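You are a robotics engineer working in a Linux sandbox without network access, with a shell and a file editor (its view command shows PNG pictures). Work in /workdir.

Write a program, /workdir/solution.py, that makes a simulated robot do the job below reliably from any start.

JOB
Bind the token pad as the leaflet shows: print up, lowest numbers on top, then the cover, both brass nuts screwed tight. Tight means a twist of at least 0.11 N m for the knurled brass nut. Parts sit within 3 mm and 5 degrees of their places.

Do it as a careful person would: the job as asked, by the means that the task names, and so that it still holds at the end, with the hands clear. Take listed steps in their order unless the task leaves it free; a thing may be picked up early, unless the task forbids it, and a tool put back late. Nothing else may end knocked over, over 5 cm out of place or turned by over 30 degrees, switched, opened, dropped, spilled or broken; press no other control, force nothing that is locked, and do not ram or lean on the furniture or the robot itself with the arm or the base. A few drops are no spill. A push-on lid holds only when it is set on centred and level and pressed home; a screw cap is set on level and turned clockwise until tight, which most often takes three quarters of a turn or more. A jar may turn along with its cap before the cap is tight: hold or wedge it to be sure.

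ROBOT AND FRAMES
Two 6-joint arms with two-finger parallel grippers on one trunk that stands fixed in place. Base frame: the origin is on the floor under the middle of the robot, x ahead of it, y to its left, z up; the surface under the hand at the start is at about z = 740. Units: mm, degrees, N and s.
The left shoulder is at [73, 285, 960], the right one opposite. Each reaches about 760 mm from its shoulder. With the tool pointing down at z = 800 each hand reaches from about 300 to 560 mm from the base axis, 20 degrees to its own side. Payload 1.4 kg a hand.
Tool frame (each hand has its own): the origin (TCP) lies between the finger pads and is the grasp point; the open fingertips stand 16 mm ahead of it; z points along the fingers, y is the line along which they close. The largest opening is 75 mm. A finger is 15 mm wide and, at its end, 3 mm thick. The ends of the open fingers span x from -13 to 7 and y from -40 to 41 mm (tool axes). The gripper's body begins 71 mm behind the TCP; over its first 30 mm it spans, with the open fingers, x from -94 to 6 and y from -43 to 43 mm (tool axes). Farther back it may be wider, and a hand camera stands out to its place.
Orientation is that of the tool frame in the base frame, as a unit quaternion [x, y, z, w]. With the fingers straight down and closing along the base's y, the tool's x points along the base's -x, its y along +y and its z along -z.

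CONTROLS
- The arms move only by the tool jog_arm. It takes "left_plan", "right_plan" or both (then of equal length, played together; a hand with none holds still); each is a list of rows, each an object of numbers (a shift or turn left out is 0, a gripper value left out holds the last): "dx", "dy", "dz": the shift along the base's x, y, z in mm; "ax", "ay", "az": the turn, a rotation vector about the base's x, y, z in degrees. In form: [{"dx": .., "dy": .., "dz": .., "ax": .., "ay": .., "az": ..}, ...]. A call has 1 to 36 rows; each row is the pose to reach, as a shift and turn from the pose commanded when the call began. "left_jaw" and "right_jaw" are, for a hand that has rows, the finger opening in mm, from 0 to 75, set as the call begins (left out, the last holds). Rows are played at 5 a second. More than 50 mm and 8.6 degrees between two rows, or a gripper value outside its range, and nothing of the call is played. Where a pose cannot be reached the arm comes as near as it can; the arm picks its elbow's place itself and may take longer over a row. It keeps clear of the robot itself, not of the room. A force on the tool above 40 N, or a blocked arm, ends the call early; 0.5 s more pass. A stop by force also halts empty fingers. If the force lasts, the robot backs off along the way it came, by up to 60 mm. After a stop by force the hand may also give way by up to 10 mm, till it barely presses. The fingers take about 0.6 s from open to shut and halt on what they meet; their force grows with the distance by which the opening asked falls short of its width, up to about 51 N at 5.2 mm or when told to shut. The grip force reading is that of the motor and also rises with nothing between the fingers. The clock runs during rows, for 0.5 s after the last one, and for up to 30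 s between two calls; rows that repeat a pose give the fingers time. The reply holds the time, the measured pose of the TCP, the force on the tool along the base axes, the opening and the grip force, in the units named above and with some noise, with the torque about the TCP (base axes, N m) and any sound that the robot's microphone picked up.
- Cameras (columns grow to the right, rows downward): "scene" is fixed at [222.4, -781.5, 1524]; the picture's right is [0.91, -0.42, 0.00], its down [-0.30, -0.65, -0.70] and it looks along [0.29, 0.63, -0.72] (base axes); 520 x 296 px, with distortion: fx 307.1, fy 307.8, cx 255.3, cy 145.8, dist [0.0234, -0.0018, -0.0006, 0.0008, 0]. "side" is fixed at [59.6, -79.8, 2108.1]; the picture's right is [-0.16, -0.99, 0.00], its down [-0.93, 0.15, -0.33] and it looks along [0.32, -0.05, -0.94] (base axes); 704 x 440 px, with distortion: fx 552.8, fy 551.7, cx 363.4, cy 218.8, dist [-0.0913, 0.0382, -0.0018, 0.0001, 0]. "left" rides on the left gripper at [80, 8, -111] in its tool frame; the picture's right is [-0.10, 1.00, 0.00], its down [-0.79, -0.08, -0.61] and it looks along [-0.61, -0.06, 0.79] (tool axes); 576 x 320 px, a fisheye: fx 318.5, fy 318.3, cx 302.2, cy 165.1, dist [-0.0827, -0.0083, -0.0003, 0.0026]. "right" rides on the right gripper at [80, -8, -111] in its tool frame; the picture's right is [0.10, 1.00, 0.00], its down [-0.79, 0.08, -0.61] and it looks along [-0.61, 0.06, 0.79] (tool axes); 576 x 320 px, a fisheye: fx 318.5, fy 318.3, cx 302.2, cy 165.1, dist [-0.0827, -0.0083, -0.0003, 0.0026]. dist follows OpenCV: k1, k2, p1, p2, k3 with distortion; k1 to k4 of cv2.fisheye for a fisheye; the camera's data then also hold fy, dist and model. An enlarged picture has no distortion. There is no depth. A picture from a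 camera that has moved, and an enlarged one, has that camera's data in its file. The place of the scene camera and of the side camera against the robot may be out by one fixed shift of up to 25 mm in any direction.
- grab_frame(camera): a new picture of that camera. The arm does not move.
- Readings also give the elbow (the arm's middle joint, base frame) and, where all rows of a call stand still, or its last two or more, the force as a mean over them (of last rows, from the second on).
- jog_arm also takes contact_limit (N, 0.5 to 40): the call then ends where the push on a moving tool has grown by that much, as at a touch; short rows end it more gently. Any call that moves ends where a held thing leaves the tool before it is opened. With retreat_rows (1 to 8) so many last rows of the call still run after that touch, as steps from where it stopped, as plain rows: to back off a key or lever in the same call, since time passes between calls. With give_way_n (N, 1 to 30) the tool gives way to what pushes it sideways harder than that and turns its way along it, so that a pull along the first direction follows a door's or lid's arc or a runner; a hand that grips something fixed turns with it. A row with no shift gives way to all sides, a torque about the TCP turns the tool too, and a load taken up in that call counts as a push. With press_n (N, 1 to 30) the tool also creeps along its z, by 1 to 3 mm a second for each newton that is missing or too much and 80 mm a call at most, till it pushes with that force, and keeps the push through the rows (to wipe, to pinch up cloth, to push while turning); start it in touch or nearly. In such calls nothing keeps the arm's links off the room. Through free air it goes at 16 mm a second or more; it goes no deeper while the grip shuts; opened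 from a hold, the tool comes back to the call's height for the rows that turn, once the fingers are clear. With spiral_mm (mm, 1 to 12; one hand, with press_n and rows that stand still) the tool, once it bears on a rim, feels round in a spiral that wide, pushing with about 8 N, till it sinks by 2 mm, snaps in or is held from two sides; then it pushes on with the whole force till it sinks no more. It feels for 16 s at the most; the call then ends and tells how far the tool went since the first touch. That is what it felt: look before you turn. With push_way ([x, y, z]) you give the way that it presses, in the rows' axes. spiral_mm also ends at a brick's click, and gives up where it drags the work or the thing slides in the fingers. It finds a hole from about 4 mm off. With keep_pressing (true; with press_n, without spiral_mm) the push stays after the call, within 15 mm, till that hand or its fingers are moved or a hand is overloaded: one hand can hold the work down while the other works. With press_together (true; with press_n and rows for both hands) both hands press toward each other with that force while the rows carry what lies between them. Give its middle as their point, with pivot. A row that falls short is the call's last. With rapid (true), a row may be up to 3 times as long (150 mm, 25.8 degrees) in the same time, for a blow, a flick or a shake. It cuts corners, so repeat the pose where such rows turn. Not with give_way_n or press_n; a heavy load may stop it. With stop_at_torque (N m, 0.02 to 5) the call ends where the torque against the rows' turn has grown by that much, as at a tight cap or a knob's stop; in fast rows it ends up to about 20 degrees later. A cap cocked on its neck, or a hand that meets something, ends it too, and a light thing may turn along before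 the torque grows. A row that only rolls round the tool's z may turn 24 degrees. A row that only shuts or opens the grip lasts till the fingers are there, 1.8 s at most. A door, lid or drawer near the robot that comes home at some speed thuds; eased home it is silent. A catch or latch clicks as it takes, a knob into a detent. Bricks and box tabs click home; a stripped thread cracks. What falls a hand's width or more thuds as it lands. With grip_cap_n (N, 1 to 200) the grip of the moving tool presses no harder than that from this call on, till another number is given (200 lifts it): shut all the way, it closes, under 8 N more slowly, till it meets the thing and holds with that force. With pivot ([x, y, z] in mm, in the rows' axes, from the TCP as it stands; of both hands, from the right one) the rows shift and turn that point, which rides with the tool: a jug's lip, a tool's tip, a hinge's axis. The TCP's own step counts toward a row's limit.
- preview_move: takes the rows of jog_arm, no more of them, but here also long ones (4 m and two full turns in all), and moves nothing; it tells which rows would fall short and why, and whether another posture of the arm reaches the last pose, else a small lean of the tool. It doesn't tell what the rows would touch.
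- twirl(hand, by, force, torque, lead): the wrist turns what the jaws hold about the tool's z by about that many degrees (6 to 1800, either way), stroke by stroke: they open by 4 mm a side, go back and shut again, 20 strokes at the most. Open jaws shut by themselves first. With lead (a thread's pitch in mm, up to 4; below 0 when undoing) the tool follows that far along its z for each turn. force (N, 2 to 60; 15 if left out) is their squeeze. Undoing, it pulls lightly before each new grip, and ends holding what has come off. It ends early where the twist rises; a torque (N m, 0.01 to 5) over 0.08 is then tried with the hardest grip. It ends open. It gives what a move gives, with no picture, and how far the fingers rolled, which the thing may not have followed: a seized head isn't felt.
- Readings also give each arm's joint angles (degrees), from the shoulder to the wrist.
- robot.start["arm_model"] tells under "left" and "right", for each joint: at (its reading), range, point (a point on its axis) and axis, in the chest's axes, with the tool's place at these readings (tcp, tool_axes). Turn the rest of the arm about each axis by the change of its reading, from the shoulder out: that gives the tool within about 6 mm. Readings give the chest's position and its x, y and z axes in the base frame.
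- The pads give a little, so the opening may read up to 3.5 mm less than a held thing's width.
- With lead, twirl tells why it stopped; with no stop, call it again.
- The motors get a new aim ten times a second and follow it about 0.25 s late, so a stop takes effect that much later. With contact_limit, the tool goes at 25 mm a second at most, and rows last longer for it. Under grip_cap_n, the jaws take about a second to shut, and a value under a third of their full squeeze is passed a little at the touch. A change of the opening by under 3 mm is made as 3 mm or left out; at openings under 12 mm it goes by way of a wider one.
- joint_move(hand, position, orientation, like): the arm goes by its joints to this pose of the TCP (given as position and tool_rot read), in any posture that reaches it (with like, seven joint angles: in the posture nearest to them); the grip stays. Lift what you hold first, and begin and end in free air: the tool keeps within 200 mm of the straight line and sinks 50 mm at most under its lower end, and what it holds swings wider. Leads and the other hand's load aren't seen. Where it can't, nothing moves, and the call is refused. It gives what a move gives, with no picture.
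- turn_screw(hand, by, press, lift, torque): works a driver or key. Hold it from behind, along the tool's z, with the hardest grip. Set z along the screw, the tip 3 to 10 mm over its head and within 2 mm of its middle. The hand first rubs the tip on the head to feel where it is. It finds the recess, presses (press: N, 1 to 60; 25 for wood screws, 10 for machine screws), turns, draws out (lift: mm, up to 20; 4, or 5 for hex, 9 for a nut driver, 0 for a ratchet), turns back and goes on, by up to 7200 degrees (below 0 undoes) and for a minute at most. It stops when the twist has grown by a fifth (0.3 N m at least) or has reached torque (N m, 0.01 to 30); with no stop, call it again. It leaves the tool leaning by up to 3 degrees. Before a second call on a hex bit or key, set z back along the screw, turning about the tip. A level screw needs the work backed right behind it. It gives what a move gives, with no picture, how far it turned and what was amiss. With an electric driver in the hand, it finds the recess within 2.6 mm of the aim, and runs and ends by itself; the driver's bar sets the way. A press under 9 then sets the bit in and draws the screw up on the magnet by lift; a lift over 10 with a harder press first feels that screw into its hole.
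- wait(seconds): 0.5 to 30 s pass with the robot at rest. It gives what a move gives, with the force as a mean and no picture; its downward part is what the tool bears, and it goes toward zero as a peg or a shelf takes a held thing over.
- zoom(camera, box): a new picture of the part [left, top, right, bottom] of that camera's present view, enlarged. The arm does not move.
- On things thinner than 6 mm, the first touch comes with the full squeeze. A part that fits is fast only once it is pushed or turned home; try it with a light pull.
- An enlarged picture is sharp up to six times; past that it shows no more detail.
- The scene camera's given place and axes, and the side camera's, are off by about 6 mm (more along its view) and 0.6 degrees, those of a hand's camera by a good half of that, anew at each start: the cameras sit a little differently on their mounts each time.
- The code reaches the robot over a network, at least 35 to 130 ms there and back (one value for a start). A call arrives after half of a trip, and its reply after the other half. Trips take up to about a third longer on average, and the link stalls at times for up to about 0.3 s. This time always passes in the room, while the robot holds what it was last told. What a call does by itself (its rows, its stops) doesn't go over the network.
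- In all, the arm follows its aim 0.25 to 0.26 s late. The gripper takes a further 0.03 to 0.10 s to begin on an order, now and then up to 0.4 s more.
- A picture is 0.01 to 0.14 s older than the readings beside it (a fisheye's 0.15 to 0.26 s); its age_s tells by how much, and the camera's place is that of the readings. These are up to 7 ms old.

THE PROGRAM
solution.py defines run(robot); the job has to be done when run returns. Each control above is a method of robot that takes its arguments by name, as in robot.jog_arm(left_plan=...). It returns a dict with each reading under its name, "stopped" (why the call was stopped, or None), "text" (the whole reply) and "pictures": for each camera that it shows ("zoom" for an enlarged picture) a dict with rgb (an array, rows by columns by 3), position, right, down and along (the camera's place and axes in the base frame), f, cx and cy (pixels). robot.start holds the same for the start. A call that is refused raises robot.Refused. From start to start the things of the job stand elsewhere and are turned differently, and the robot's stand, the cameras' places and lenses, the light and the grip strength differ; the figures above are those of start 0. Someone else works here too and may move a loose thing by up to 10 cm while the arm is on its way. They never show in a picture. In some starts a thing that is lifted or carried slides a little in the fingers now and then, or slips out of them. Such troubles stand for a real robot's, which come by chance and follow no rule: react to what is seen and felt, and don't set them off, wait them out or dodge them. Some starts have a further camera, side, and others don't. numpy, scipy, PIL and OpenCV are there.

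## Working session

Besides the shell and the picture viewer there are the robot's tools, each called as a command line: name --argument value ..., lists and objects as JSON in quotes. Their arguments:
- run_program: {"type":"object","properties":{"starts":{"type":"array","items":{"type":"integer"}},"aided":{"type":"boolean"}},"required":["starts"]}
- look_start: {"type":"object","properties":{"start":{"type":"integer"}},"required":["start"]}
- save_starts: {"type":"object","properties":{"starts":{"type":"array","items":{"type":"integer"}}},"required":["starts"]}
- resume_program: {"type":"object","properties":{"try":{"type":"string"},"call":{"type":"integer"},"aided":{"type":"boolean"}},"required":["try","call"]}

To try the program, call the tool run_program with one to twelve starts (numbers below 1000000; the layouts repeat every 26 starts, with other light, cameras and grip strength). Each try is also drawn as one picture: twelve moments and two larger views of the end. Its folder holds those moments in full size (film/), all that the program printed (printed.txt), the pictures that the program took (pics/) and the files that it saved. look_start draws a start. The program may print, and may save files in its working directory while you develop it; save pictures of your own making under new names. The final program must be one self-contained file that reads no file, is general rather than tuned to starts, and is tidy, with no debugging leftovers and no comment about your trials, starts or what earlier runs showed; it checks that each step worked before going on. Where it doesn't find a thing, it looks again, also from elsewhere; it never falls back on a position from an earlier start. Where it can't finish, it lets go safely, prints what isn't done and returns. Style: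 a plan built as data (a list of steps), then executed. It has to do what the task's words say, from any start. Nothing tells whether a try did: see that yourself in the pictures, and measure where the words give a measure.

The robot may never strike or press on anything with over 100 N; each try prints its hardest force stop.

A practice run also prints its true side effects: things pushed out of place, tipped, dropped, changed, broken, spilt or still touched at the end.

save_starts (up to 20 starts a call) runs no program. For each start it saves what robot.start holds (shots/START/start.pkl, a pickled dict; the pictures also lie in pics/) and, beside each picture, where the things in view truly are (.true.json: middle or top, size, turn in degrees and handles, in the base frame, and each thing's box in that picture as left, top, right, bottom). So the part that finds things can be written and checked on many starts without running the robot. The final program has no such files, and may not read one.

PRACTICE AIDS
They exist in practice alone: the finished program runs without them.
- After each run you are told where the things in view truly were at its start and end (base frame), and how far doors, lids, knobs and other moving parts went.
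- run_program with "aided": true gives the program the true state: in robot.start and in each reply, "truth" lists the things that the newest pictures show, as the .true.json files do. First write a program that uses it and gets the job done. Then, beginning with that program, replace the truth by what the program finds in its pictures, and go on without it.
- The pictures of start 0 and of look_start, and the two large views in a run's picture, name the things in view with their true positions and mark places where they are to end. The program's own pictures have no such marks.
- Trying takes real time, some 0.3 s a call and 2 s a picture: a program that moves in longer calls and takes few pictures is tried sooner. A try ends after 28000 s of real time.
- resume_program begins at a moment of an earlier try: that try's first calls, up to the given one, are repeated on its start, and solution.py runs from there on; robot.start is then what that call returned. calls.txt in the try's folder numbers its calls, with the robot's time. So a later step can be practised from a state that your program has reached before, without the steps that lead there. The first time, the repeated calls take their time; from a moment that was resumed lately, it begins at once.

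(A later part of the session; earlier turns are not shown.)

```bash
cd /workdir && cat src/i_nuts.py src/j_main.py dev/harness.py
```

```text
# ------------------------------------------------------------------- nuts

THREAD_START = TABLE + POST_TOP - 2.2 + NUT_HEIGHT
PITCH = 1.0
STROKE = 180.0
HOLD_DOWN = 26.0        # the press that keeps the pad from turning along with a tight nut
FLEX = 0.14             # how much lower the tool reads for each newton of that press


def rolled(frame, centre, degrees):
    """The pose, turned clockwise about the upright through that point."""
    return pose(centre, turn(UP, -degrees)) @ pose(-centre) @ frame


def roll_range(arm, centre):
    """The headings between which the hand can turn clockwise about a nut there."""
    ends = []
    for way in (1, -1):
        yaws = arm.azimuth(centre) + way * np.arange(0, 112, 4)
        tools = np.array([[pointing(centre + rise * UP, yaw) for yaw in yaws] for rise in (4, 24)])
        ends.append(yaws[max(np.cumprod(arm.margin(tools).min(0) > 4).sum() - 1, 0)])
    return ends


def hand_heading(arm, centre):
    middle = arm.azimuth(centre)
    return middle + wrap(yaw_of(arm.tool()) + 180 - middle)


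def nut_top(bench, post):
    """The height of a nut's top, by the turns that it has made."""
    return max(THREAD_START - PITCH * bench.turns[post], bench.pad(NUT_HEIGHT)[2, 3])


def nuts_on_posts(bench):
    """Looks the pad over; gives the tops of the nuts on its posts, by post, and notes the loose ones."""
    cover = bench.locate("cover", bench.pad())
    arm = min(bench.arms, key=lambda arm: distance(arm.tool(), cover))
    bench.nuts, found = [nut for nut in bench.nuts if nut[2, 3] < cover[2, 3]], {}
    for guess in search_pad(arm.look(apply(cover, slab_corners(16, (0, 18)))), cover):
        nut = sight_nut(arm, guess)
        if nut is None:
            continue
        sight = nut[:3, 3] - arm.eye()
        for post, hole in enumerate(apply(cover, HOLES)):
            top = arm.eye() + sight * ((hole - arm.eye())[:2] @ sight[:2]) / (sight[:2] @ sight[:2])
            debug('on post', post, top - hole)
            if np.linalg.norm((top - hole)[:2]) < 4 and 6 < top[2] - hole[2] < 24:
                found[post] = top
                break
        else:
            bench.note("nut", levelled(nut, bench.pad(NUT_HEIGHT)[2, 3]))
    return found


def set_nut(bench, arm, post):
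    """Sets the held nut on the post's end; gives its middle. Once there it may have caught the thread,
    so the hand keeps hold of it but doesn't lift it again."""
    for _ in range(4):
        head = bench.heads()[post]
        tool = pointing(head, arm.azimuth(head) + 60)
        over = shifted(tool, head + (NUT_HEIGHT + 18) * UP - (tool @ arm.held)[:3, 3])
        bench.go(arm, vantage(arm, over, head[None]))
        if inspect(arm) is None or overhang(arm) + NUT_HEIGHT < 1.5:
            raise Trouble("the nut doesn't sit well in the fingers")
        seen = sight_head(arm, head)
        if seen is not None and np.linalg.norm(seen - head) < 8:
            break
        if bench.measure(arm, "cover", bench.pad()) is None:
            bench.locate("cover", bench.pad())
    else:
        raise Trouble("the post can't be made out")
    for _ in range(3):
        arm.settle(shifted(tool, seen + (NUT_HEIGHT + 4) * UP - (tool @ arm.held)[:3, 3]), arm.held[None, :3, 3], 0.5)
        slid = inspect(arm)
        if slid is not None and slid < 1.2:
            break
    goal = shifted(arm.tool(), -12 * UP)
    arm.straight(goal, 1.2)
    debug('RESULT nut', seen + NUT_HEIGHT * UP - (arm.tool() @ arm.held)[:3, 3], arm.reading('wrist_force'))
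    arm.pushed, bench.turns[post] = max(arm.tool()[2, 3] - goal[2, 3], 0), 0.0
    centre = np.array([*(arm.tool() @ arm.held)[:2, 3], THREAD_START])
    arm.carry(None)
    return centre


def turn_back(arm, centre):
    """Lets the nut go, lifts the fingers off it and turns back for the next stroke."""
    arm.push(0)
    now = hand_heading(arm, centre)
    span = min(STROKE, 90 * ((roll_range(arm, centre)[0] + 6 - now) // 90))
    above = pointing(centre + 24 * UP, now)
    turning = [rolled(above, centre, -angle) for angle in np.linspace(0, span, int(abs(span) / 7.7) + 2)]
    arm.play([arm.tool()] * 2 + approach(arm.tool(), above, 2) + turning + turning[-1:], 44)


def grip_nut(arm, centre):
    """Takes the nut on a post by its upper half, from above; gives its middle."""
    nut = sight_nut(arm, pose(centre))
    if nut is None or distance(nut, pose(centre)) > 14:
        raise Trouble("the nut isn't on its post")
    middle = np.array([*nut[:2, 3], centre[2]])
    target = pointing(middle + 11.5 * UP, hand_heading(arm, centre))
    arm.reach(target, 4, 2.0)
    width = arm.jaws(0, grip_cap_n=HARD_GRIP)
    debug('regrip', middle - centre, difference(arm.tool(), target)[:3], width)
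    if not -5 < width - 2 * NUT_RADIUS < 3:
        raise Trouble("the fingers have missed the nut")
    return middle


def roll(bench, arm, post, centre, degrees, **options):
    """Turns the gripped nut clockwise; gives its middle, and whether the turn was cut short."""
    tool, before = arm.tool(), hand_heading(arm, centre)
    angles = np.linspace(0, degrees, max(int(degrees / 7.7) + 2, 4))[1:]
    stopped = arm.play([rolled(tool, centre, angle) for angle in angles], **options)
    turned = before - hand_heading(arm, centre)
    bench.turns[post] += turned / 360
    drift = (arm.tool() - rolled(tool, centre, turned))[:2, 3]
    return np.array([*centre[:2] + drift, nut_top(bench, post)]), stopped


def twist(arm, count):
    """The torque that the hand turns clockwise with, as a mean of so many readings."""
    moments = [arm.reading("moment")[2]]
    for _ in range(count - 1):
        arm.link.call("wait", seconds=0.5)
        moments.append(arm.reading("moment")[2])
    return np.mean(moments)


def hold_down(arm):
    for _ in range(4):
        missing = HOLD_DOWN - arm.reading("wrist_force")[2]
        if missing > 4:
            arm.push(min(arm.pushed + min(missing, 16), 70))


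def tighten(bench, arm, post, centre, room, idle):
    """Turns on in small steps, holding the pad down through the nut; gives its middle and whether it is
    tight, which is when the torque exceeds that of the freely running nut by enough."""
    torque = 0.0
    for _ in range(int(room // 10)):
        hold_down(arm)
        centre, before = roll(bench, arm, post, centre, 10)[0], torque
        gap = arm.tool()[2, 3] + FLEX * arm.reading("wrist_force")[2] - 16 - bench.pad()[2, 3]
        torque = twist(arm, 1) - idle
        torque = twist(arm, 6) - idle if torque > 0.05 else torque
        debug('tighten', round(bench.turns[post], 2), 'torque', round(torque, 3), 'gap', round(gap, 1), arm.reading('width'), arm.reading('wrist_force'), arm.tool()[:3, 3], round(arm.pushed))
        if gap < 1.5:
            break   # fingertips that rub on the cover would falsify the torque
        if torque > 0.16 or min(torque, before) > 0.13:
            return centre, True
    return centre, False


def run_down(bench, arm, post, centre):
    """Turns the gripped nut stroke by stroke till it is tight."""
    idle, free_turns = [0.08], (THREAD_START - bench.pad(NUT_HEIGHT)[2, 3]) / PITCH - 0.6
    for _ in range(24):
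        last = max(roll_range(arm, centre)[1], arm.azimuth(centre) - STROKE / 2 - 6)
        span = min(hand_heading(arm, centre) - last, 360 * (free_turns - bench.turns[post]))
        if span > 15:
            arm.push(11)
            centre, stopped = roll(bench, arm, post, centre, span, stop_at_torque=0.14)
            debug('stroke', round(span), round(bench.turns[post], 2), centre, arm.tool()[2, 3].round(1), arm.reading('width'), arm.reading('wrist_force'), arm.reading('moment'))
            idle += [] if stopped else [twist(arm, 2)]
        room = hand_heading(arm, centre) - last
        if room > 30:
            centre, tight = tighten(bench, arm, post, centre, room, np.median(idle))
            if tight:
                return
        turn_back(arm, centre)
        centre = grip_nut(arm, centre)
    raise Trouble("the nut turns and turns without getting tight")


def screw(bench, post):
    """Screws a nut tight on that post."""
    bring_pad_near(bench)
    top = nuts_on_posts(bench).get(post)
    costs = turning_costs(bench.arms, bench.heads()[[post]])
    if top is None:
        hint = min(bench.nuts, key=lambda nut: distance(nut, bench.pad()), default=None)
        goals = np.array([flat_pose(*bench.heads()[post] + NUT_HEIGHT * UP, yaw) for yaw in range(0, 360, 20)])
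        arm = fetch(bench, "nut", bench.locate("nut", hint), goals, costs)
        centre = set_nut(bench, arm, post)
    else:
        arm, centre = bench.arms[costs.argmin()], np.array([*top[:2], nut_top(bench, post)])
        bench.go(arm, pointing(centre + 30 * UP, min(roll_range(arm, centre)[0], arm.azimuth(centre) + STROKE / 2)))
        centre = grip_nut(arm, centre)
    run_down(bench, arm, post, centre)
    let_go(bench)
    top = nuts_on_posts(bench).get(post)
    if top is None or top[2] > bench.slabs["cover"][2, 3] + NUT_HEIGHT + 3:
        raise Trouble("the nut isn't down on the cover")


# ---------------------------------------------------------------- the plan

def withdraw(bench):
    let_go(bench)
    for arm in bench.arms:
        bench.park(arm)


Step = collections.namedtuple("Step", "title action arguments")
PLAN = [
    Step("find the parts", Bench.survey, ()),
    Step("lay the back board within easy reach", place_board, ()),
    *[Step(f"put the {name} wad on the posts", stack, (name,)) for name in WADS],
    Step("put the cover on", stack, ("cover",)),
    Step("screw the first nut tight", screw, (0,)),
    Step("screw the second nut tight", screw, (1,)),
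    Step("take the hands away", withdraw, ()),
]


def carry_out(bench, step, tries=8):
    """Does a step; after a trouble it empties the hands and starts the step anew."""
    for number in range(tries):
        try:
            if number:
                let_go(bench)
            step.action(bench, *step.arguments)
            checkpoint(bench, step.title.split()[2] + str(PLAN.index(step)))
            return True
        except Trouble as trouble:
            print(f"Trouble: {trouble}")
    return False


def run(robot):
    bench = Bench(robot)
    for number, step in enumerate(PLAN):
        if not carry_out(bench, step):
            carry_out(bench, PLAN[-1], 2)
            print("Not done: " + "; ".join(step.title for step in PLAN[number:-1] or PLAN[-1:]))
            return
    print("Done: the pad is bound")


# ======== development harness ========
import pickle as _pickle, time as _time, traceback as _tb
class _Log:
    def __init__(s, robot):
        s._r = robot; s.start = robot.start; s.Refused = robot.Refused; s.log = [('start', {}, s._strip(robot.start))]; s.n = 0
    def _strip(s, r):
        o = {k: v for k, v in r.items() if k != 'pictures'}
        o['pictures'] = {c: {k: v for k, v in p.items() if k != 'rgb'} for c, p in r.get('pictures', {}).items()}
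        return o
    def __getattr__(s, name):
        f = getattr(s._r, name)
        def g(**kw):
            s.n += 1
            try:
                r = f(**kw)
            except s.Refused as e:
                s.log.append((name, kw, {'refused': str(e)})); print('REFUSED', s.n, name, e); raise
            s.log.append((name, kw, s._strip(r)))
            for c, p in r.get('pictures', {}).items():
                p['call'] = s.n
            return r
        return g
_run = run
def run(robot):
    L = _Log(robot); globals()['LOG'] = L
    t = _time.time()
    try:
        _run(L)
    except Exception:
        print(_tb.format_exc())
    finally:
        _pickle.dump(L.log, open('log.pkl', 'wb'))
        print('real', round(_time.time() - t), 'calls', L.n)
_dbg = open('dbg.txt', 'w')
_print = print
def print(*a, **k):
    _print(*a, **k, file=_dbg); _dbg.flush()
    if a and str(a[0]).startswith(('Traceback', 'Trouble', 'real', 'Not done', 'Done')): _print(*a, **k)
np.set_printoptions(suppress=True, precision=2, linewidth=190)
def debug(*a):
    print(LOG.n, *a)
def debug_view(arm, view, hulls):
    LOG.log[-1][2]['view'] = dict(pose=view.pose.copy(), tool=arm.tool(), width=float(arm.reading('width')), cast=view.cast, hand=arm.hand, hulls=hulls)
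    view.call = LOG.n
def debug_fit(arm, view, name, fit, *more):
    LOG.log[view.call][2].setdefault('fits', []).append((name, inverse(view.pose) @ fit.frame))
    debug('fit', arm.hand, name, fit.good, fit.support, fit.frame[:3, 3], round(yaw_of(fit.frame), 2), 'tilt', round(tilt_of(fit.frame), 2), np.array(more))
def debug_round(view, frame, targets, score, found, errors):
    LOG.log[view.call][2].setdefault('marks', []).append(targets)
    LOG.log[view.call][2].setdefault('rounds', []).append(inverse(view.pose) @ frame)
    debug('round', frame[:3, 3], 'tilt', round(tilt_of(frame), 2), 'score', round(float(score), 2), 'found', round(found, 2), 'err', round(float(np.median(abs(errors))) if len(errors) else 9, 3))
def checkpoint(b, tag):
    b.link.call('wait', seconds=0.5)
    state = dict(call=LOG.n + BASE, bench={k: v for k, v in vars(b).items() if k not in ('link', 'arms', 'calibration')}, cal=vars(b.calibration),
                 arms=[{k: v for k, v in vars(a).items() if k not in ('link', 'calibration', 'kinematics', 'lens')} for a in b.arms],
                 kin=[vars(a.kinematics) for a in b.arms], lens=[{**vars(a.lens), 'rgb': a.lens.rgb.shape} for a in b.arms])
    _pickle.dump(state, open(f'ck_{tag}.pkl', 'wb')); debug('CHECKPOINT', tag, state['call'])
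BASE = 0
def restore(robot):
    import base64, zlib
    global BASE
    st = _pickle.loads(zlib.decompress(base64.b64decode(STATE))); BASE = st['call']
    def make(cls, d):
        o = cls.__new__(cls); vars(o).update(d); return o
    b = make(Bench, st['bench']); b.link = Link(robot); b.calibration = make(Calibration, st['cal'])
    b.arms = [make(Arm, {**a, 'link': b.link, 'calibration': b.calibration, 'kinematics': make(Kinematics, k), 'lens': make(View, {**l, 'rgb': np.zeros(l['rgb'])})})
              for a, k, l in zip(st['arms'], st['kin'], st['lens'])]
    return b
```

```bash
cd /workdir && cat src/b_cam.py src/c_vision.py
```

```text
# ----------------------------------------------------------------- cameras

class View:
    """One picture with its camera."""

    def __init__(self, picture):
        self.rgb = np.asarray(picture["rgb"], np.float32)[..., :3]
        axes = np.column_stack([picture["right"], picture["down"], picture["along"]])
        self.pose = pose(picture["position"], Rotation.from_matrix(axes).as_matrix())
        self.focal = np.array([picture["f"], picture.get("fy", picture["f"])], float)
        self.centre = np.array([picture["cx"], picture["cy"]], float)
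        self.model, self.dist = picture.get("model"), picture.get("dist")

    def project(self, points):
        """Pixels of base-frame points; far outside the picture for those that it can't show."""
        local = (np.asarray(points, float) - self.pose[:3, 3]) @ self.pose[:3, :3]
        flat = local[..., :2] / np.maximum(local[..., 2:], 1e-3)
        r2 = (flat ** 2).sum(-1, keepdims=True)
        if self.model == "fisheye":
            angle = np.arctan(np.sqrt(r2))
            bent = angle * (1 + sum(k * angle ** (2 * i + 2) for i, k in enumerate(self.dist)))
            flat = np.where(r2 < 4, flat * bent / np.sqrt(r2 + 1e-12), 99)
        elif self.model == "radial":
            k1, k2, p1, p2, k3 = self.dist
            x, y = flat[..., :1], flat[..., 1:]
            bent = flat * (1 + k1 * r2 + k2 * r2 ** 2 + k3 * r2 ** 3) + np.concatenate(
                [2 * p1 * x * y + p2 * (r2 + 2 * x * x), p1 * (r2 + 2 * y * y) + 2 * p2 * x * y], -1)
            flat = np.where(r2 < 2, bent, 99)
        return np.clip(flat * self.focal + self.centre, -2e4, 2e4)

    def ray(self, pixel):
        """The direction in which a pixel of an enlarged picture looks."""
        return unit(self.pose[:3, :3] @ np.append((pixel - self.centre) / self.focal, 1))

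    def shows(self, pixels, border=0):
        height, width = self.rgb.shape[:2]
        return ((pixels >= border) & (pixels <= [width - 1 - border, height - 1 - border])).all(-1)


def sample(image, pixels):
    """Bilinear values of an image at a 2-D array of pixels."""
    return cv2.remap(image, pixels.astype(np.float32), None, cv2.INTER_LINEAR, borderMode=cv2.BORDER_REPLICATE)


# ------------------------------------------------------------------- parts

TABLE = 740.0
LENGTH, WIDTH = 150.0, 54.0
HOLES = np.array([[-52.0, 17.0, 0.0], [52.0, 17.0, 0.0]])
HOLE_RADIUS, POST_RADIUS, POST_TOP = 3.67, 3.0, 55.0
NUT_RADIUS, NUT_HEIGHT, NUT_BORE = 11.0, 11.0, 3.2
NUT_PROFILE = ((10.2, 0), (10.85, 0.7), (10.85, 10.3), (10.2, 11))
POST_PROFILE = ((1.9, 0), (3.15, 2), (3.15, 7))
HALF_TURN = flat_pose(0, 0, 0, 180)
THICKNESS = {"board": 3.7, "blue": 10.0, "green": 10.0, "yellow": 10.0, "pink": 10.0, "cover": 3.0}

# hue (middle, half width), least saturation and least value, against the table's grey
COLOURS = {"board": (29, 9, 0.27, 0.30), "blue": (213, 16, 0.20, 0.45), "green": (126, 24, 0.14, 0.45),
           "yellow": (48, 9, 0.35, 0.45), "pink": (334, 16, 0.20, 0.45), "cover": (2, 11, 0.38, 0.30),
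           "brass": (42, 12, 0.42, 0.12)}


def slab_corners(border=0.0, heights=(0.0,)):
    return np.array(list(itertools.product((-LENGTH / 2 - border, LENGTH / 2 + border),
                                           (-WIDTH / 2 - border, WIDTH / 2 + border), heights)))


def nut_points(border=0.0):
    return np.vstack([(NUT_RADIUS + border) * ring(24) - drop * UP for drop in (0, NUT_HEIGHT)])


def height_of(name):
    return NUT_HEIGHT if name == "nut" else THICKNESS[name]


def body_of(name):
    """The corner points of a part, in its own frame."""
    return nut_points() if name == "nut" else slab_corners(0, (0, -THICKNESS[name]))


def gripper_hulls(width):
    """Corner points, in the tool frame, of both fingers and of the gripper's body."""
    hulls = []
    for side in (-1, 1):
        inner = side * width / 2
        hulls.append([(x, inner + side * y, z) for x, y, z in (
            (8, 0, 17), (-10, 0, 17), (8, 5, 17), (-10, 5, 17), (8, 14, -20), (-45, 0, -20),
            (8, 0, -71), (-96, 0, -62), (8, 34, -62), (-96, 34, -62))])
    hulls.append([(x, y, z) for x in (-96, 8) for y in (-60, 60) for z in (-64, -100)])
    return [np.array(hull, float) for hull in hulls]


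def silhouette(view, points):
    """The mask of a convex body with these corner points."""
    mask = np.zeros(view.rgb.shape[:2], np.uint8)
    pixels = view.project(points)
    pixels = pixels[(abs(pixels) < 1.5e4).all(1)]
    if len(pixels):
        cv2.fillConvexPoly(mask, cv2.convexHull(pixels.round().astype(np.int32)), 1)
    return mask > 0


def read_colours(view, cast, hulls):
    """Gives the view its colours against the table's grey, and a mask of what these bodies leave free."""
    view.free = np.ones(view.rgb.shape[:2], np.uint8)
    for hull in hulls:
        dense = hull[:, None] + (hull - hull[:, None]) * np.linspace(0, 1, 5)[:, None, None, None]
        view.free[silhouette(view, dense.reshape(-1, 3))] = 0
    view.smooth = cv2.GaussianBlur(view.rgb, (0, 0), 0.7)
    pixels = view.project(table_grid((470, -60), (260, 480), 4.0, TABLE))
    seen = view.shows(pixels) & (sample(view.free, pixels) > 0)
    colours = sample(view.smooth, pixels)[seen] if seen.sum() > 200 else view.smooth[::4, ::4].reshape(-1, 3)
    if cast is None:
        light = colours[colours.mean(1) >= np.percentile(colours.mean(1), 40)]
        cast = np.median(light / light.mean(1, keepdims=True), 0)
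    colours = colours / cast
    grey = colours[np.ptp(colours, axis=1) < 0.16 * colours.max(1)]
    level = np.percentile((grey if len(grey) > 50 else colours).mean(1), 65)
    view.cast = cast
    view.hsv = cv2.cvtColor((view.smooth / (cast * max(level, 20))).astype(np.float32), cv2.COLOR_RGB2HSV)
    return view


def table_grid(middle, half, step, height):
    """Points of a level grid; rows go along x and columns along y."""
    xs, ys = (m + np.arange(-int(h / step), int(h / step) + 1) * step for m, h in zip(middle, half))
    return np.stack(np.meshgrid(xs, ys, [height], indexing="ij"), -1)[:, :, 0]


def coloured(hsv, name):
    hue, spread, saturation, value = COLOURS[name]
    return (abs(wrap(hsv[..., 0] - hue)) < spread) & (hsv[..., 1] > saturation) & (hsv[..., 2] > value)


def filled(mask):
    """The mask with its print, labels and holes filled in."""
    out = cv2.morphologyEx(mask.astype(np.uint8), cv2.MORPH_OPEN, np.ones((2, 2), np.uint8), anchor=(0, 0))
    out = (cv2.dilate(out, np.ones((5, 5), np.uint8)) > 0) & mask
    out = cv2.morphologyEx(out.astype(np.uint8), cv2.MORPH_CLOSE, np.ones((3, 3), np.uint8))
    cv2.drawContours(out, cv2.findContours(out, cv2.RETR_EXTERNAL, cv2.CHAIN_APPROX_SIMPLE)[0], -1, 1, -1)
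    return out.astype(np.float32)


def slab_mask(view, name):
    return filled(coloured(view.hsv, name))


def slab_outline(thickness, eye, silhouette):
    """Points on a slab's edges with their outward directions and the number of their edge."""
    points, outward, edge = [], [], []
    for number, (out, reach, half) in enumerate((((1, 0, 0), LENGTH, WIDTH), ((-1, 0, 0), LENGTH, WIDTH),
                                                 ((0, 1, 0), WIDTH, LENGTH), ((0, -1, 0), WIDTH, LENGTH))):
        out = np.array(out, float)
        along = np.linspace(2.5 - half / 2, half / 2 - 2.5, 24 if half == WIDTH else 44)
        drop = thickness if silhouette and eye @ out > reach / 2 else 0.0
        points.append(out * reach / 2 + along[:, None] * np.cross(UP, out) - drop * UP)
        outward.append(np.tile(out, (len(along), 1)))
        edge.append(np.full(len(along), number))
    return np.vstack(points), np.vstack(outward), np.concatenate(edge)


def hole_outline():
    return (np.vstack([hole + HOLE_RADIUS * ring(16) for hole in HOLES]), np.tile(-ring(16), (2, 1)),
            np.repeat([4, 5], 16))


def image_normals(view, frame, points, outward, along=None):
    """Where edge points show, and the picture's directions across their edges."""
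    along = np.cross(UP, outward) if along is None else along
    pixels = view.project(apply(frame, points))
    tangent = unit(view.project(apply(frame, points + 0.2 * along)) - pixels)
    normals = tangent[:, ::-1] * [1, -1]
    sign = np.sign(((view.project(apply(frame, points + 0.2 * outward)) - pixels) * normals).sum(1))
    return pixels, normals * sign[:, None]


def in_the_open(view, pixels, normals):
    probes = pixels[:, None] + normals[:, None] * np.array([-4, 0, 4])[:, None]
    return (view.shows(probes) & (sample(view.free, probes) > 0)).all(1)


def mask_edges(view, mask, pixels, normals, reach, least=0.6):
    """How far along the normals the mask ends."""
    steps = np.arange(-reach - 4, reach + 5)
    profile = sample(mask, pixels[:, None] + normals[:, None] * steps[:, None])
    total = np.cumsum(profile, 1)
    drop = (2 * total[:, 4:-4] - total[:, :-8] - total[:, 8:]) / 4
    best = (drop - 0.25 * abs(steps[4:-4]) / reach).argmax(1)
    offsets = steps[4:-4][best] + 0.5
    found = drop[np.arange(len(best)), best] > least
    return offsets, found & in_the_open(view, pixels + normals * offsets[:, None], normals)


def colour_edges(view, pixels, normals, reach=3.5):
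    """How far along the normals the colour has half left that of the inside."""
    steps = np.arange(-reach - 1, reach + 0.1, 0.5)
    profile = sample(view.smooth, pixels[:, None] + normals[:, None] * steps[:, None])
    change = np.linalg.norm(profile - profile[:, :3].mean(1, keepdims=True), axis=2)
    half = change.max(1) / 2
    after = np.maximum((change > half[:, None]).argmax(1), 1)
    rows = np.arange(len(after))
    low, high = change[rows, after - 1], change[rows, after]
    offsets = steps[after - 1] + 0.5 * (half - low) / np.maximum(high - low, 1e-3)
    return offsets, (half > 6) & (abs(offsets) < reach - 1) & in_the_open(view, pixels, normals)


def adjust(view, frame, points, normals, targets, prior, leeway, tolerance):
    """Moves a frame till its edge points show on their targets; leeway is the prior's spread."""
    for _ in range(4):
        world = apply(frame, points)
        pixels = view.project(world)
        errors = ((pixels - targets) * normals).sum(1)
        slopes = np.stack([((view.project(world + 0.01 * axis) - pixels) * normals).sum(1) / 0.01
                           for axis in np.eye(3)], 1)
        jacobian = np.hstack([slopes, np.radians(np.cross(world - frame[:3, 3], slopes))])
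        weights = 1 / (1 + (errors / tolerance) ** 2) ** 2 / (2 * tolerance) ** 2
        away = difference(frame, prior)
        information = jacobian.T @ (jacobian * weights[:, None]) + np.diag(1 / leeway ** 2)
        step = -np.linalg.solve(information, jacobian.T @ (weights * errors) + away / leeway ** 2)
        frame = pose(frame[:3, 3] + step[:3], from_rotvec(step[3:]) @ frame[:3, :3])
    return frame, errors, np.linalg.inv(information)


class Fit:
    """A slab's frame (the middle of its top, y toward the holes) and how well the picture bears it out."""

    def __init__(self, frame, support, covariance):
        self.frame, self.support, self.covariance = frame, support, covariance
        spread = np.sqrt(np.diag(covariance))
        self.good = bool(support[:4].sum() > 1.5 and spread[:3].max() < 2.0 and spread[3:].max() < 1.5)


def fit_slab(view, name, guess, leeway=(40, 40, 15, 6, 6, 20), reach=24, holes=True):
    leeway, frame = np.array(leeway, float), guess
    mask = slab_mask(view, name)
    for span in [r for r in (48, 24, 24, 12, 8, 4) if r <= reach]:
        eye = apply(inverse(frame), view.pose[:3, 3])
        points, outward, _ = slab_outline(THICKNESS[name], eye, True)
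        pixels, normals = image_normals(view, frame, points, outward)
        offsets, found = mask_edges(view, mask, pixels, normals, span)
        targets = pixels + normals * offsets[:, None]
        frame = adjust(view, frame, points[found], normals[found], targets[found], guess, leeway,
                       max(span / 2, 1.5))[0]
    for tolerance in (2.0, 1.0, 0.6):
        outline = slab_outline(THICKNESS[name], frame[:3, 3], False)
        if holes and name != "board":
            outline = [np.concatenate(pair) for pair in zip(outline, hole_outline())]
        points, outward, edge = outline
        pixels, normals = image_normals(view, frame, points, outward)
        offsets, found = colour_edges(view, pixels, normals)
        found &= sample(mask, (pixels - 4 * normals)[None])[0] > 0.5
        targets = pixels + normals * offsets[:, None]
        frame, errors, covariance = adjust(view, frame, points[found], normals[found], targets[found], guess,
                                           leeway, tolerance)
    support = np.bincount(edge[found][abs(errors) < 0.8], minlength=6) / np.maximum(np.bincount(edge, minlength=6), 1)
    return Fit(frame, support, covariance)


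def search_slab(view, name, height, middle=(480, -50), half=(370, 640), step=4.0):
    """The level places that explain a slab's colour, best first, each with the share of the slab that shows."""
    grid = table_grid(middle, half, step, height)
    pixels = view.project(grid)
    seen = view.shows(pixels) & (sample(view.free, pixels) > 0)
    hsv = sample(view.hsv, pixels.round())
    own = (sample(slab_mask(view, name), pixels) > 0.5) & seen
    if own.sum() * step ** 2 < 1500:
        return []
    bare = seen & ~own & (hsv[..., 2] > 0.6) & (hsv[..., 2] < 1.35)
    paper = seen & ~own & (hsv[..., 2] > 1.35) & (hsv[..., 1] < 0.22)
    inside, around = own.astype(np.float32) - bare, 0.7 * (own | paper).astype(np.float32)
    span = np.arange(-int(95 / step), int(95 / step) + 1) * step
    yaws, scores = np.arange(0, 180, 5), []
    for yaw in yaws:
        along, across = (abs(span[:, None] * d[0] + span * d[1]) for d in (heading(yaw), heading(yaw + 90)))
        beyond = np.maximum(along - LENGTH / 2, across - WIDTH / 2)
        body = np.clip(0.5 - beyond / step, 0, 1).astype(np.float32)
        band = ((beyond > 5) & (beyond < 16)).astype(np.float32)
        scores.append((cv2.filter2D(inside, -1, body, borderType=cv2.BORDER_CONSTANT)
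                       - cv2.filter2D(around, -1, band, borderType=cv2.BORDER_CONSTANT)) / body.sum())
    best, score, places = np.argmax(scores, 0), np.max(scores, 0), []
    while len(places) < 3 and score.max() > 0.3:
        peak = np.unravel_index(score.argmax(), score.shape)
        places.append((flat_pose(*grid[peak], yaws[best[peak]]), float(score[peak])))
        score[np.linalg.norm(grid - grid[peak], axis=2) < 90] = 0
    return places


def search_nuts(view):
    """The frames (middle of the top) of brass blobs that have a nut's shape and stand on the table."""
    mask = filled(coloured(view.hsv, "brass") & (view.free > 0)).astype(np.uint8)
    count, labels, stats, centres = cv2.connectedComponentsWithStats(mask)
    nuts = []
    for label in range(1, count):
        ray = view.ray(centres[label])
        if stats[label, cv2.CC_STAT_AREA] < 30 or ray[2] > -0.15:
            continue
        middle = view.pose[:3, 3] + ray * (TABLE + NUT_HEIGHT / 2 - view.pose[2, 3]) / ray[2]
        frame = pose(middle + NUT_HEIGHT / 2 * UP)
        blob, body = labels == label, silhouette(view, apply(frame, nut_points()))
        wide, near = (silhouette(view, apply(frame, nut_points(border))) for border in (9, 3))
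        around = view.hsv[wide & ~near]
        if (blob & body).sum() > 0.55 * (blob | body).sum() and 200 < middle[0] < 790 and abs(middle[1]) < 680:
            if np.mean((around[:, 1] < 0.3) & (around[:, 2] < 1.45)) > 0.55:
                nuts.append(frame)
    return nuts


def brassiness(view):
    hue, saturation = view.hsv[..., 0], view.hsv[..., 1]
    return np.clip((saturation - 0.48) / 0.28, 0, 1) * np.clip((24 - abs(hue - 40)) / 8, 0, 1)


def revolved(profile):
    """Points of a round body, from the radii and depths of its rings."""
    return np.vstack([radius * ring(48) - depth * UP for radius, depth in profile])


def round_outline(view, frame, profile, shafted):
    """The body's outermost points for all directions of the picture, but for those toward its shaft."""
    points, normals = revolved(profile), ring(48)[:, :2]
    if shafted:
        top, below = view.project(apply(frame, [[0, 0, 0], [0, 0, -10]]))
        normals = normals[normals @ unit(below - top) < 0.1]
    pixels = view.project(apply(frame, points))
    outermost = (pixels @ normals.T).argmax(0)
    return points[outermost], pixels[outermost], normals


def fit_round(view, guess, profile, leeway, shafted=False):
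    """The frame (middle of the top) of a brass post's head or of a nut, or None where it doesn't show."""
    brass, leeway = brassiness(view), np.array(leeway, float)
    middle, beside = view.project([guess[:3, 3], guess[:3, 3] + view.pose[:3, 0]])
    scale = np.linalg.norm(beside - middle)
    centred = copy.copy(view)
    centred.centre = view.centre - middle + np.array(brass.shape[::-1]) // 2
    body = silhouette(centred, apply(guess, revolved(profile)))
    band = silhouette(centred, apply(guess, revolved([(r + 2.5, d + 2 * e) for r, d in profile for e in (-1, 1)])))
    if shafted:
        band &= ~silhouette(centred, apply(guess, revolved([(POST_RADIUS + 0.7, 3), (POST_RADIUS + 0.7, 50)])))
    band &= ~body
    pattern = (body / max(body.sum(), 1) - band / max(band.sum(), 1)).astype(np.float32)
    score = cv2.filter2D(brass, -1, pattern, borderType=cv2.BORDER_CONSTANT)
    if score.max() < 0.35:
        return None
    peak = np.array(np.unravel_index(score.argmax(), score.shape)[::-1])
    ray = view.ray(peak)
    frame = pose(view.pose[:3, 3] + ray * (guess[2, 3] - view.pose[2, 3]) / ray[2], guess[:3, :3])
    for reach in (2.0, 1.0, 0.6, 0.4):
        points, pixels, normals = round_outline(view, frame, profile, shafted)
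        offsets, found = mask_edges(view, brass, pixels, normals, int(reach * scale) + 2, 0.25)
        if not shafted and reach < 1:
            rim = NUT_BORE * ring(24)
            at, inward = image_normals(view, frame, rim, -ring(24))
            shift, seen = colour_edges(view, at, inward, 0.8 * scale)
            points, pixels, normals = np.vstack([points, rim]), np.vstack([pixels, at]), np.vstack([normals, inward])
            offsets, found = np.append(offsets, shift), np.append(found, seen)
        targets = pixels + normals * offsets[:, None]
        frame, errors, _ = adjust(view, frame, points[found], normals[found], targets[found], guess, leeway,
                                  0.3 * reach * scale)
    debug_round(view, frame, targets[found], score.max(), found.mean(), errors / scale)
    tolerance, share = (0.3, 0.5) if shafted else (0.45, 0.33)
    return frame if (abs(errors) < tolerance * scale).sum() > share * len(points) else None


def fit_nut(view, guess, normal=UP):
    """The frame of a nut near the guess, or None. Its size tells its distance but roughly, so it is moved
    along the line of sight toward the plane with that normal in which the guess lies."""
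    frame = fit_round(view, guess, NUT_PROFILE, (30, 30, 10, 0.05, 0.05, 0.05))
    if frame is None or abs(frame[2, 3] - guess[2, 3]) > 14:
        return None
    sight = frame[:3, 3] - view.pose[:3, 3]
    slope, gap = unit(sight) @ normal, (guess - frame)[:3, 3] @ normal
    return shifted(frame, unit(sight) * gap * slope / (slope ** 2 + 35 ** 2 / (sight @ sight)))


def search_pad(view, pad):
    """The rough frames of the nuts on the pad, loose or on its posts."""
    grid = apply(pad, table_grid((0, 0), (LENGTH / 2 + 14, WIDTH / 2 + 14), 1.0, NUT_HEIGHT + 2))
    radii = np.hypot(*np.mgrid[-10:11, -10:11])
    face = ((radii > 4) & (radii < 10)).astype(np.float32)
    score = cv2.filter2D(sample(brassiness(view), view.project(grid)), -1, face / face.sum())
    nuts = []
    while score.max() > 0.6:
        peak = grid[np.unravel_index(score.argmax(), score.shape)]
        nuts.append(pose(peak))
        score[np.linalg.norm(grid - peak, axis=2) < 21] = 0
    return nuts


def facing(view, name, frame):
    """The frame or its half turn, whichever has the holes or posts on its +y side, and how clear that is."""
    scores = []
    for side in (frame, frame @ HALF_TURN):
        if name == "board":
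            points = HOLES[:, None] + np.linspace(6, POST_TOP - 5, 16)[:, None] * UP
            pixels = view.project(apply(side, points))
            hsv = sample(view.hsv, pixels.round())
            marks = coloured(hsv, "brass") & (hsv[..., 1] > 0.58)
        else:
            pixels = view.project(apply(side, HOLES[:, None] + np.vstack([ring(6) * 1.0, ring(12) * 2.3])))
            paper = np.median(sample(view.smooth, view.project(apply(side, HOLES[:, None] + ring(24) * 6.5))), 1)
            change = np.linalg.norm(sample(view.smooth, pixels) - paper[:, None], axis=2)
            marks = change > 0.22 * np.linalg.norm(paper, axis=1)[:, None]
        seen = view.shows(pixels) & (sample(view.free, pixels) > 0)
        scores.append((marks & seen).sum() / seen.sum() if seen.sum() > 8 else 0.5)
    return (frame if scores[0] >= scores[1] else frame @ HALF_TURN), abs(scores[0] - scores[1])


def fingertip(view, tip):
    """The pixel of the fingertip that is expected at this frame's origin, or None where it isn't clear."""
    middle, ahead, beside = view.project(apply(tip, [[0, 0, 0], [0, 0, 1], [0, 1, 0]]))
    across = beside - middle
    onward = across[::-1] * [1, -1]
    onward *= np.sign(onward @ (ahead - middle))
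    a, b = np.meshgrid(np.arange(-18, 18, 0.1), np.arange(-22, 14, 0.1))
    pixels = middle + a[..., None] * across + b[..., None] * onward
    value = sample(view.smooth, pixels).max(2)
    dark = (value < (np.percentile(value[:60], 15) + np.percentile(value, 65)) / 2).astype(np.uint8)
    labels = cv2.connectedComponents(cv2.morphologyEx(dark, cv2.MORPH_OPEN, np.ones((5, 5), np.uint8)))[1]
    if not labels[0].any():
        return None
    finger = labels == np.bincount(labels[0][labels[0] > 0]).argmax()
    cap = finger & (b > b[finger].max() - 2.0)
    return pixels[cap].mean(0) if 450 < cap.sum() < 850 else None
```

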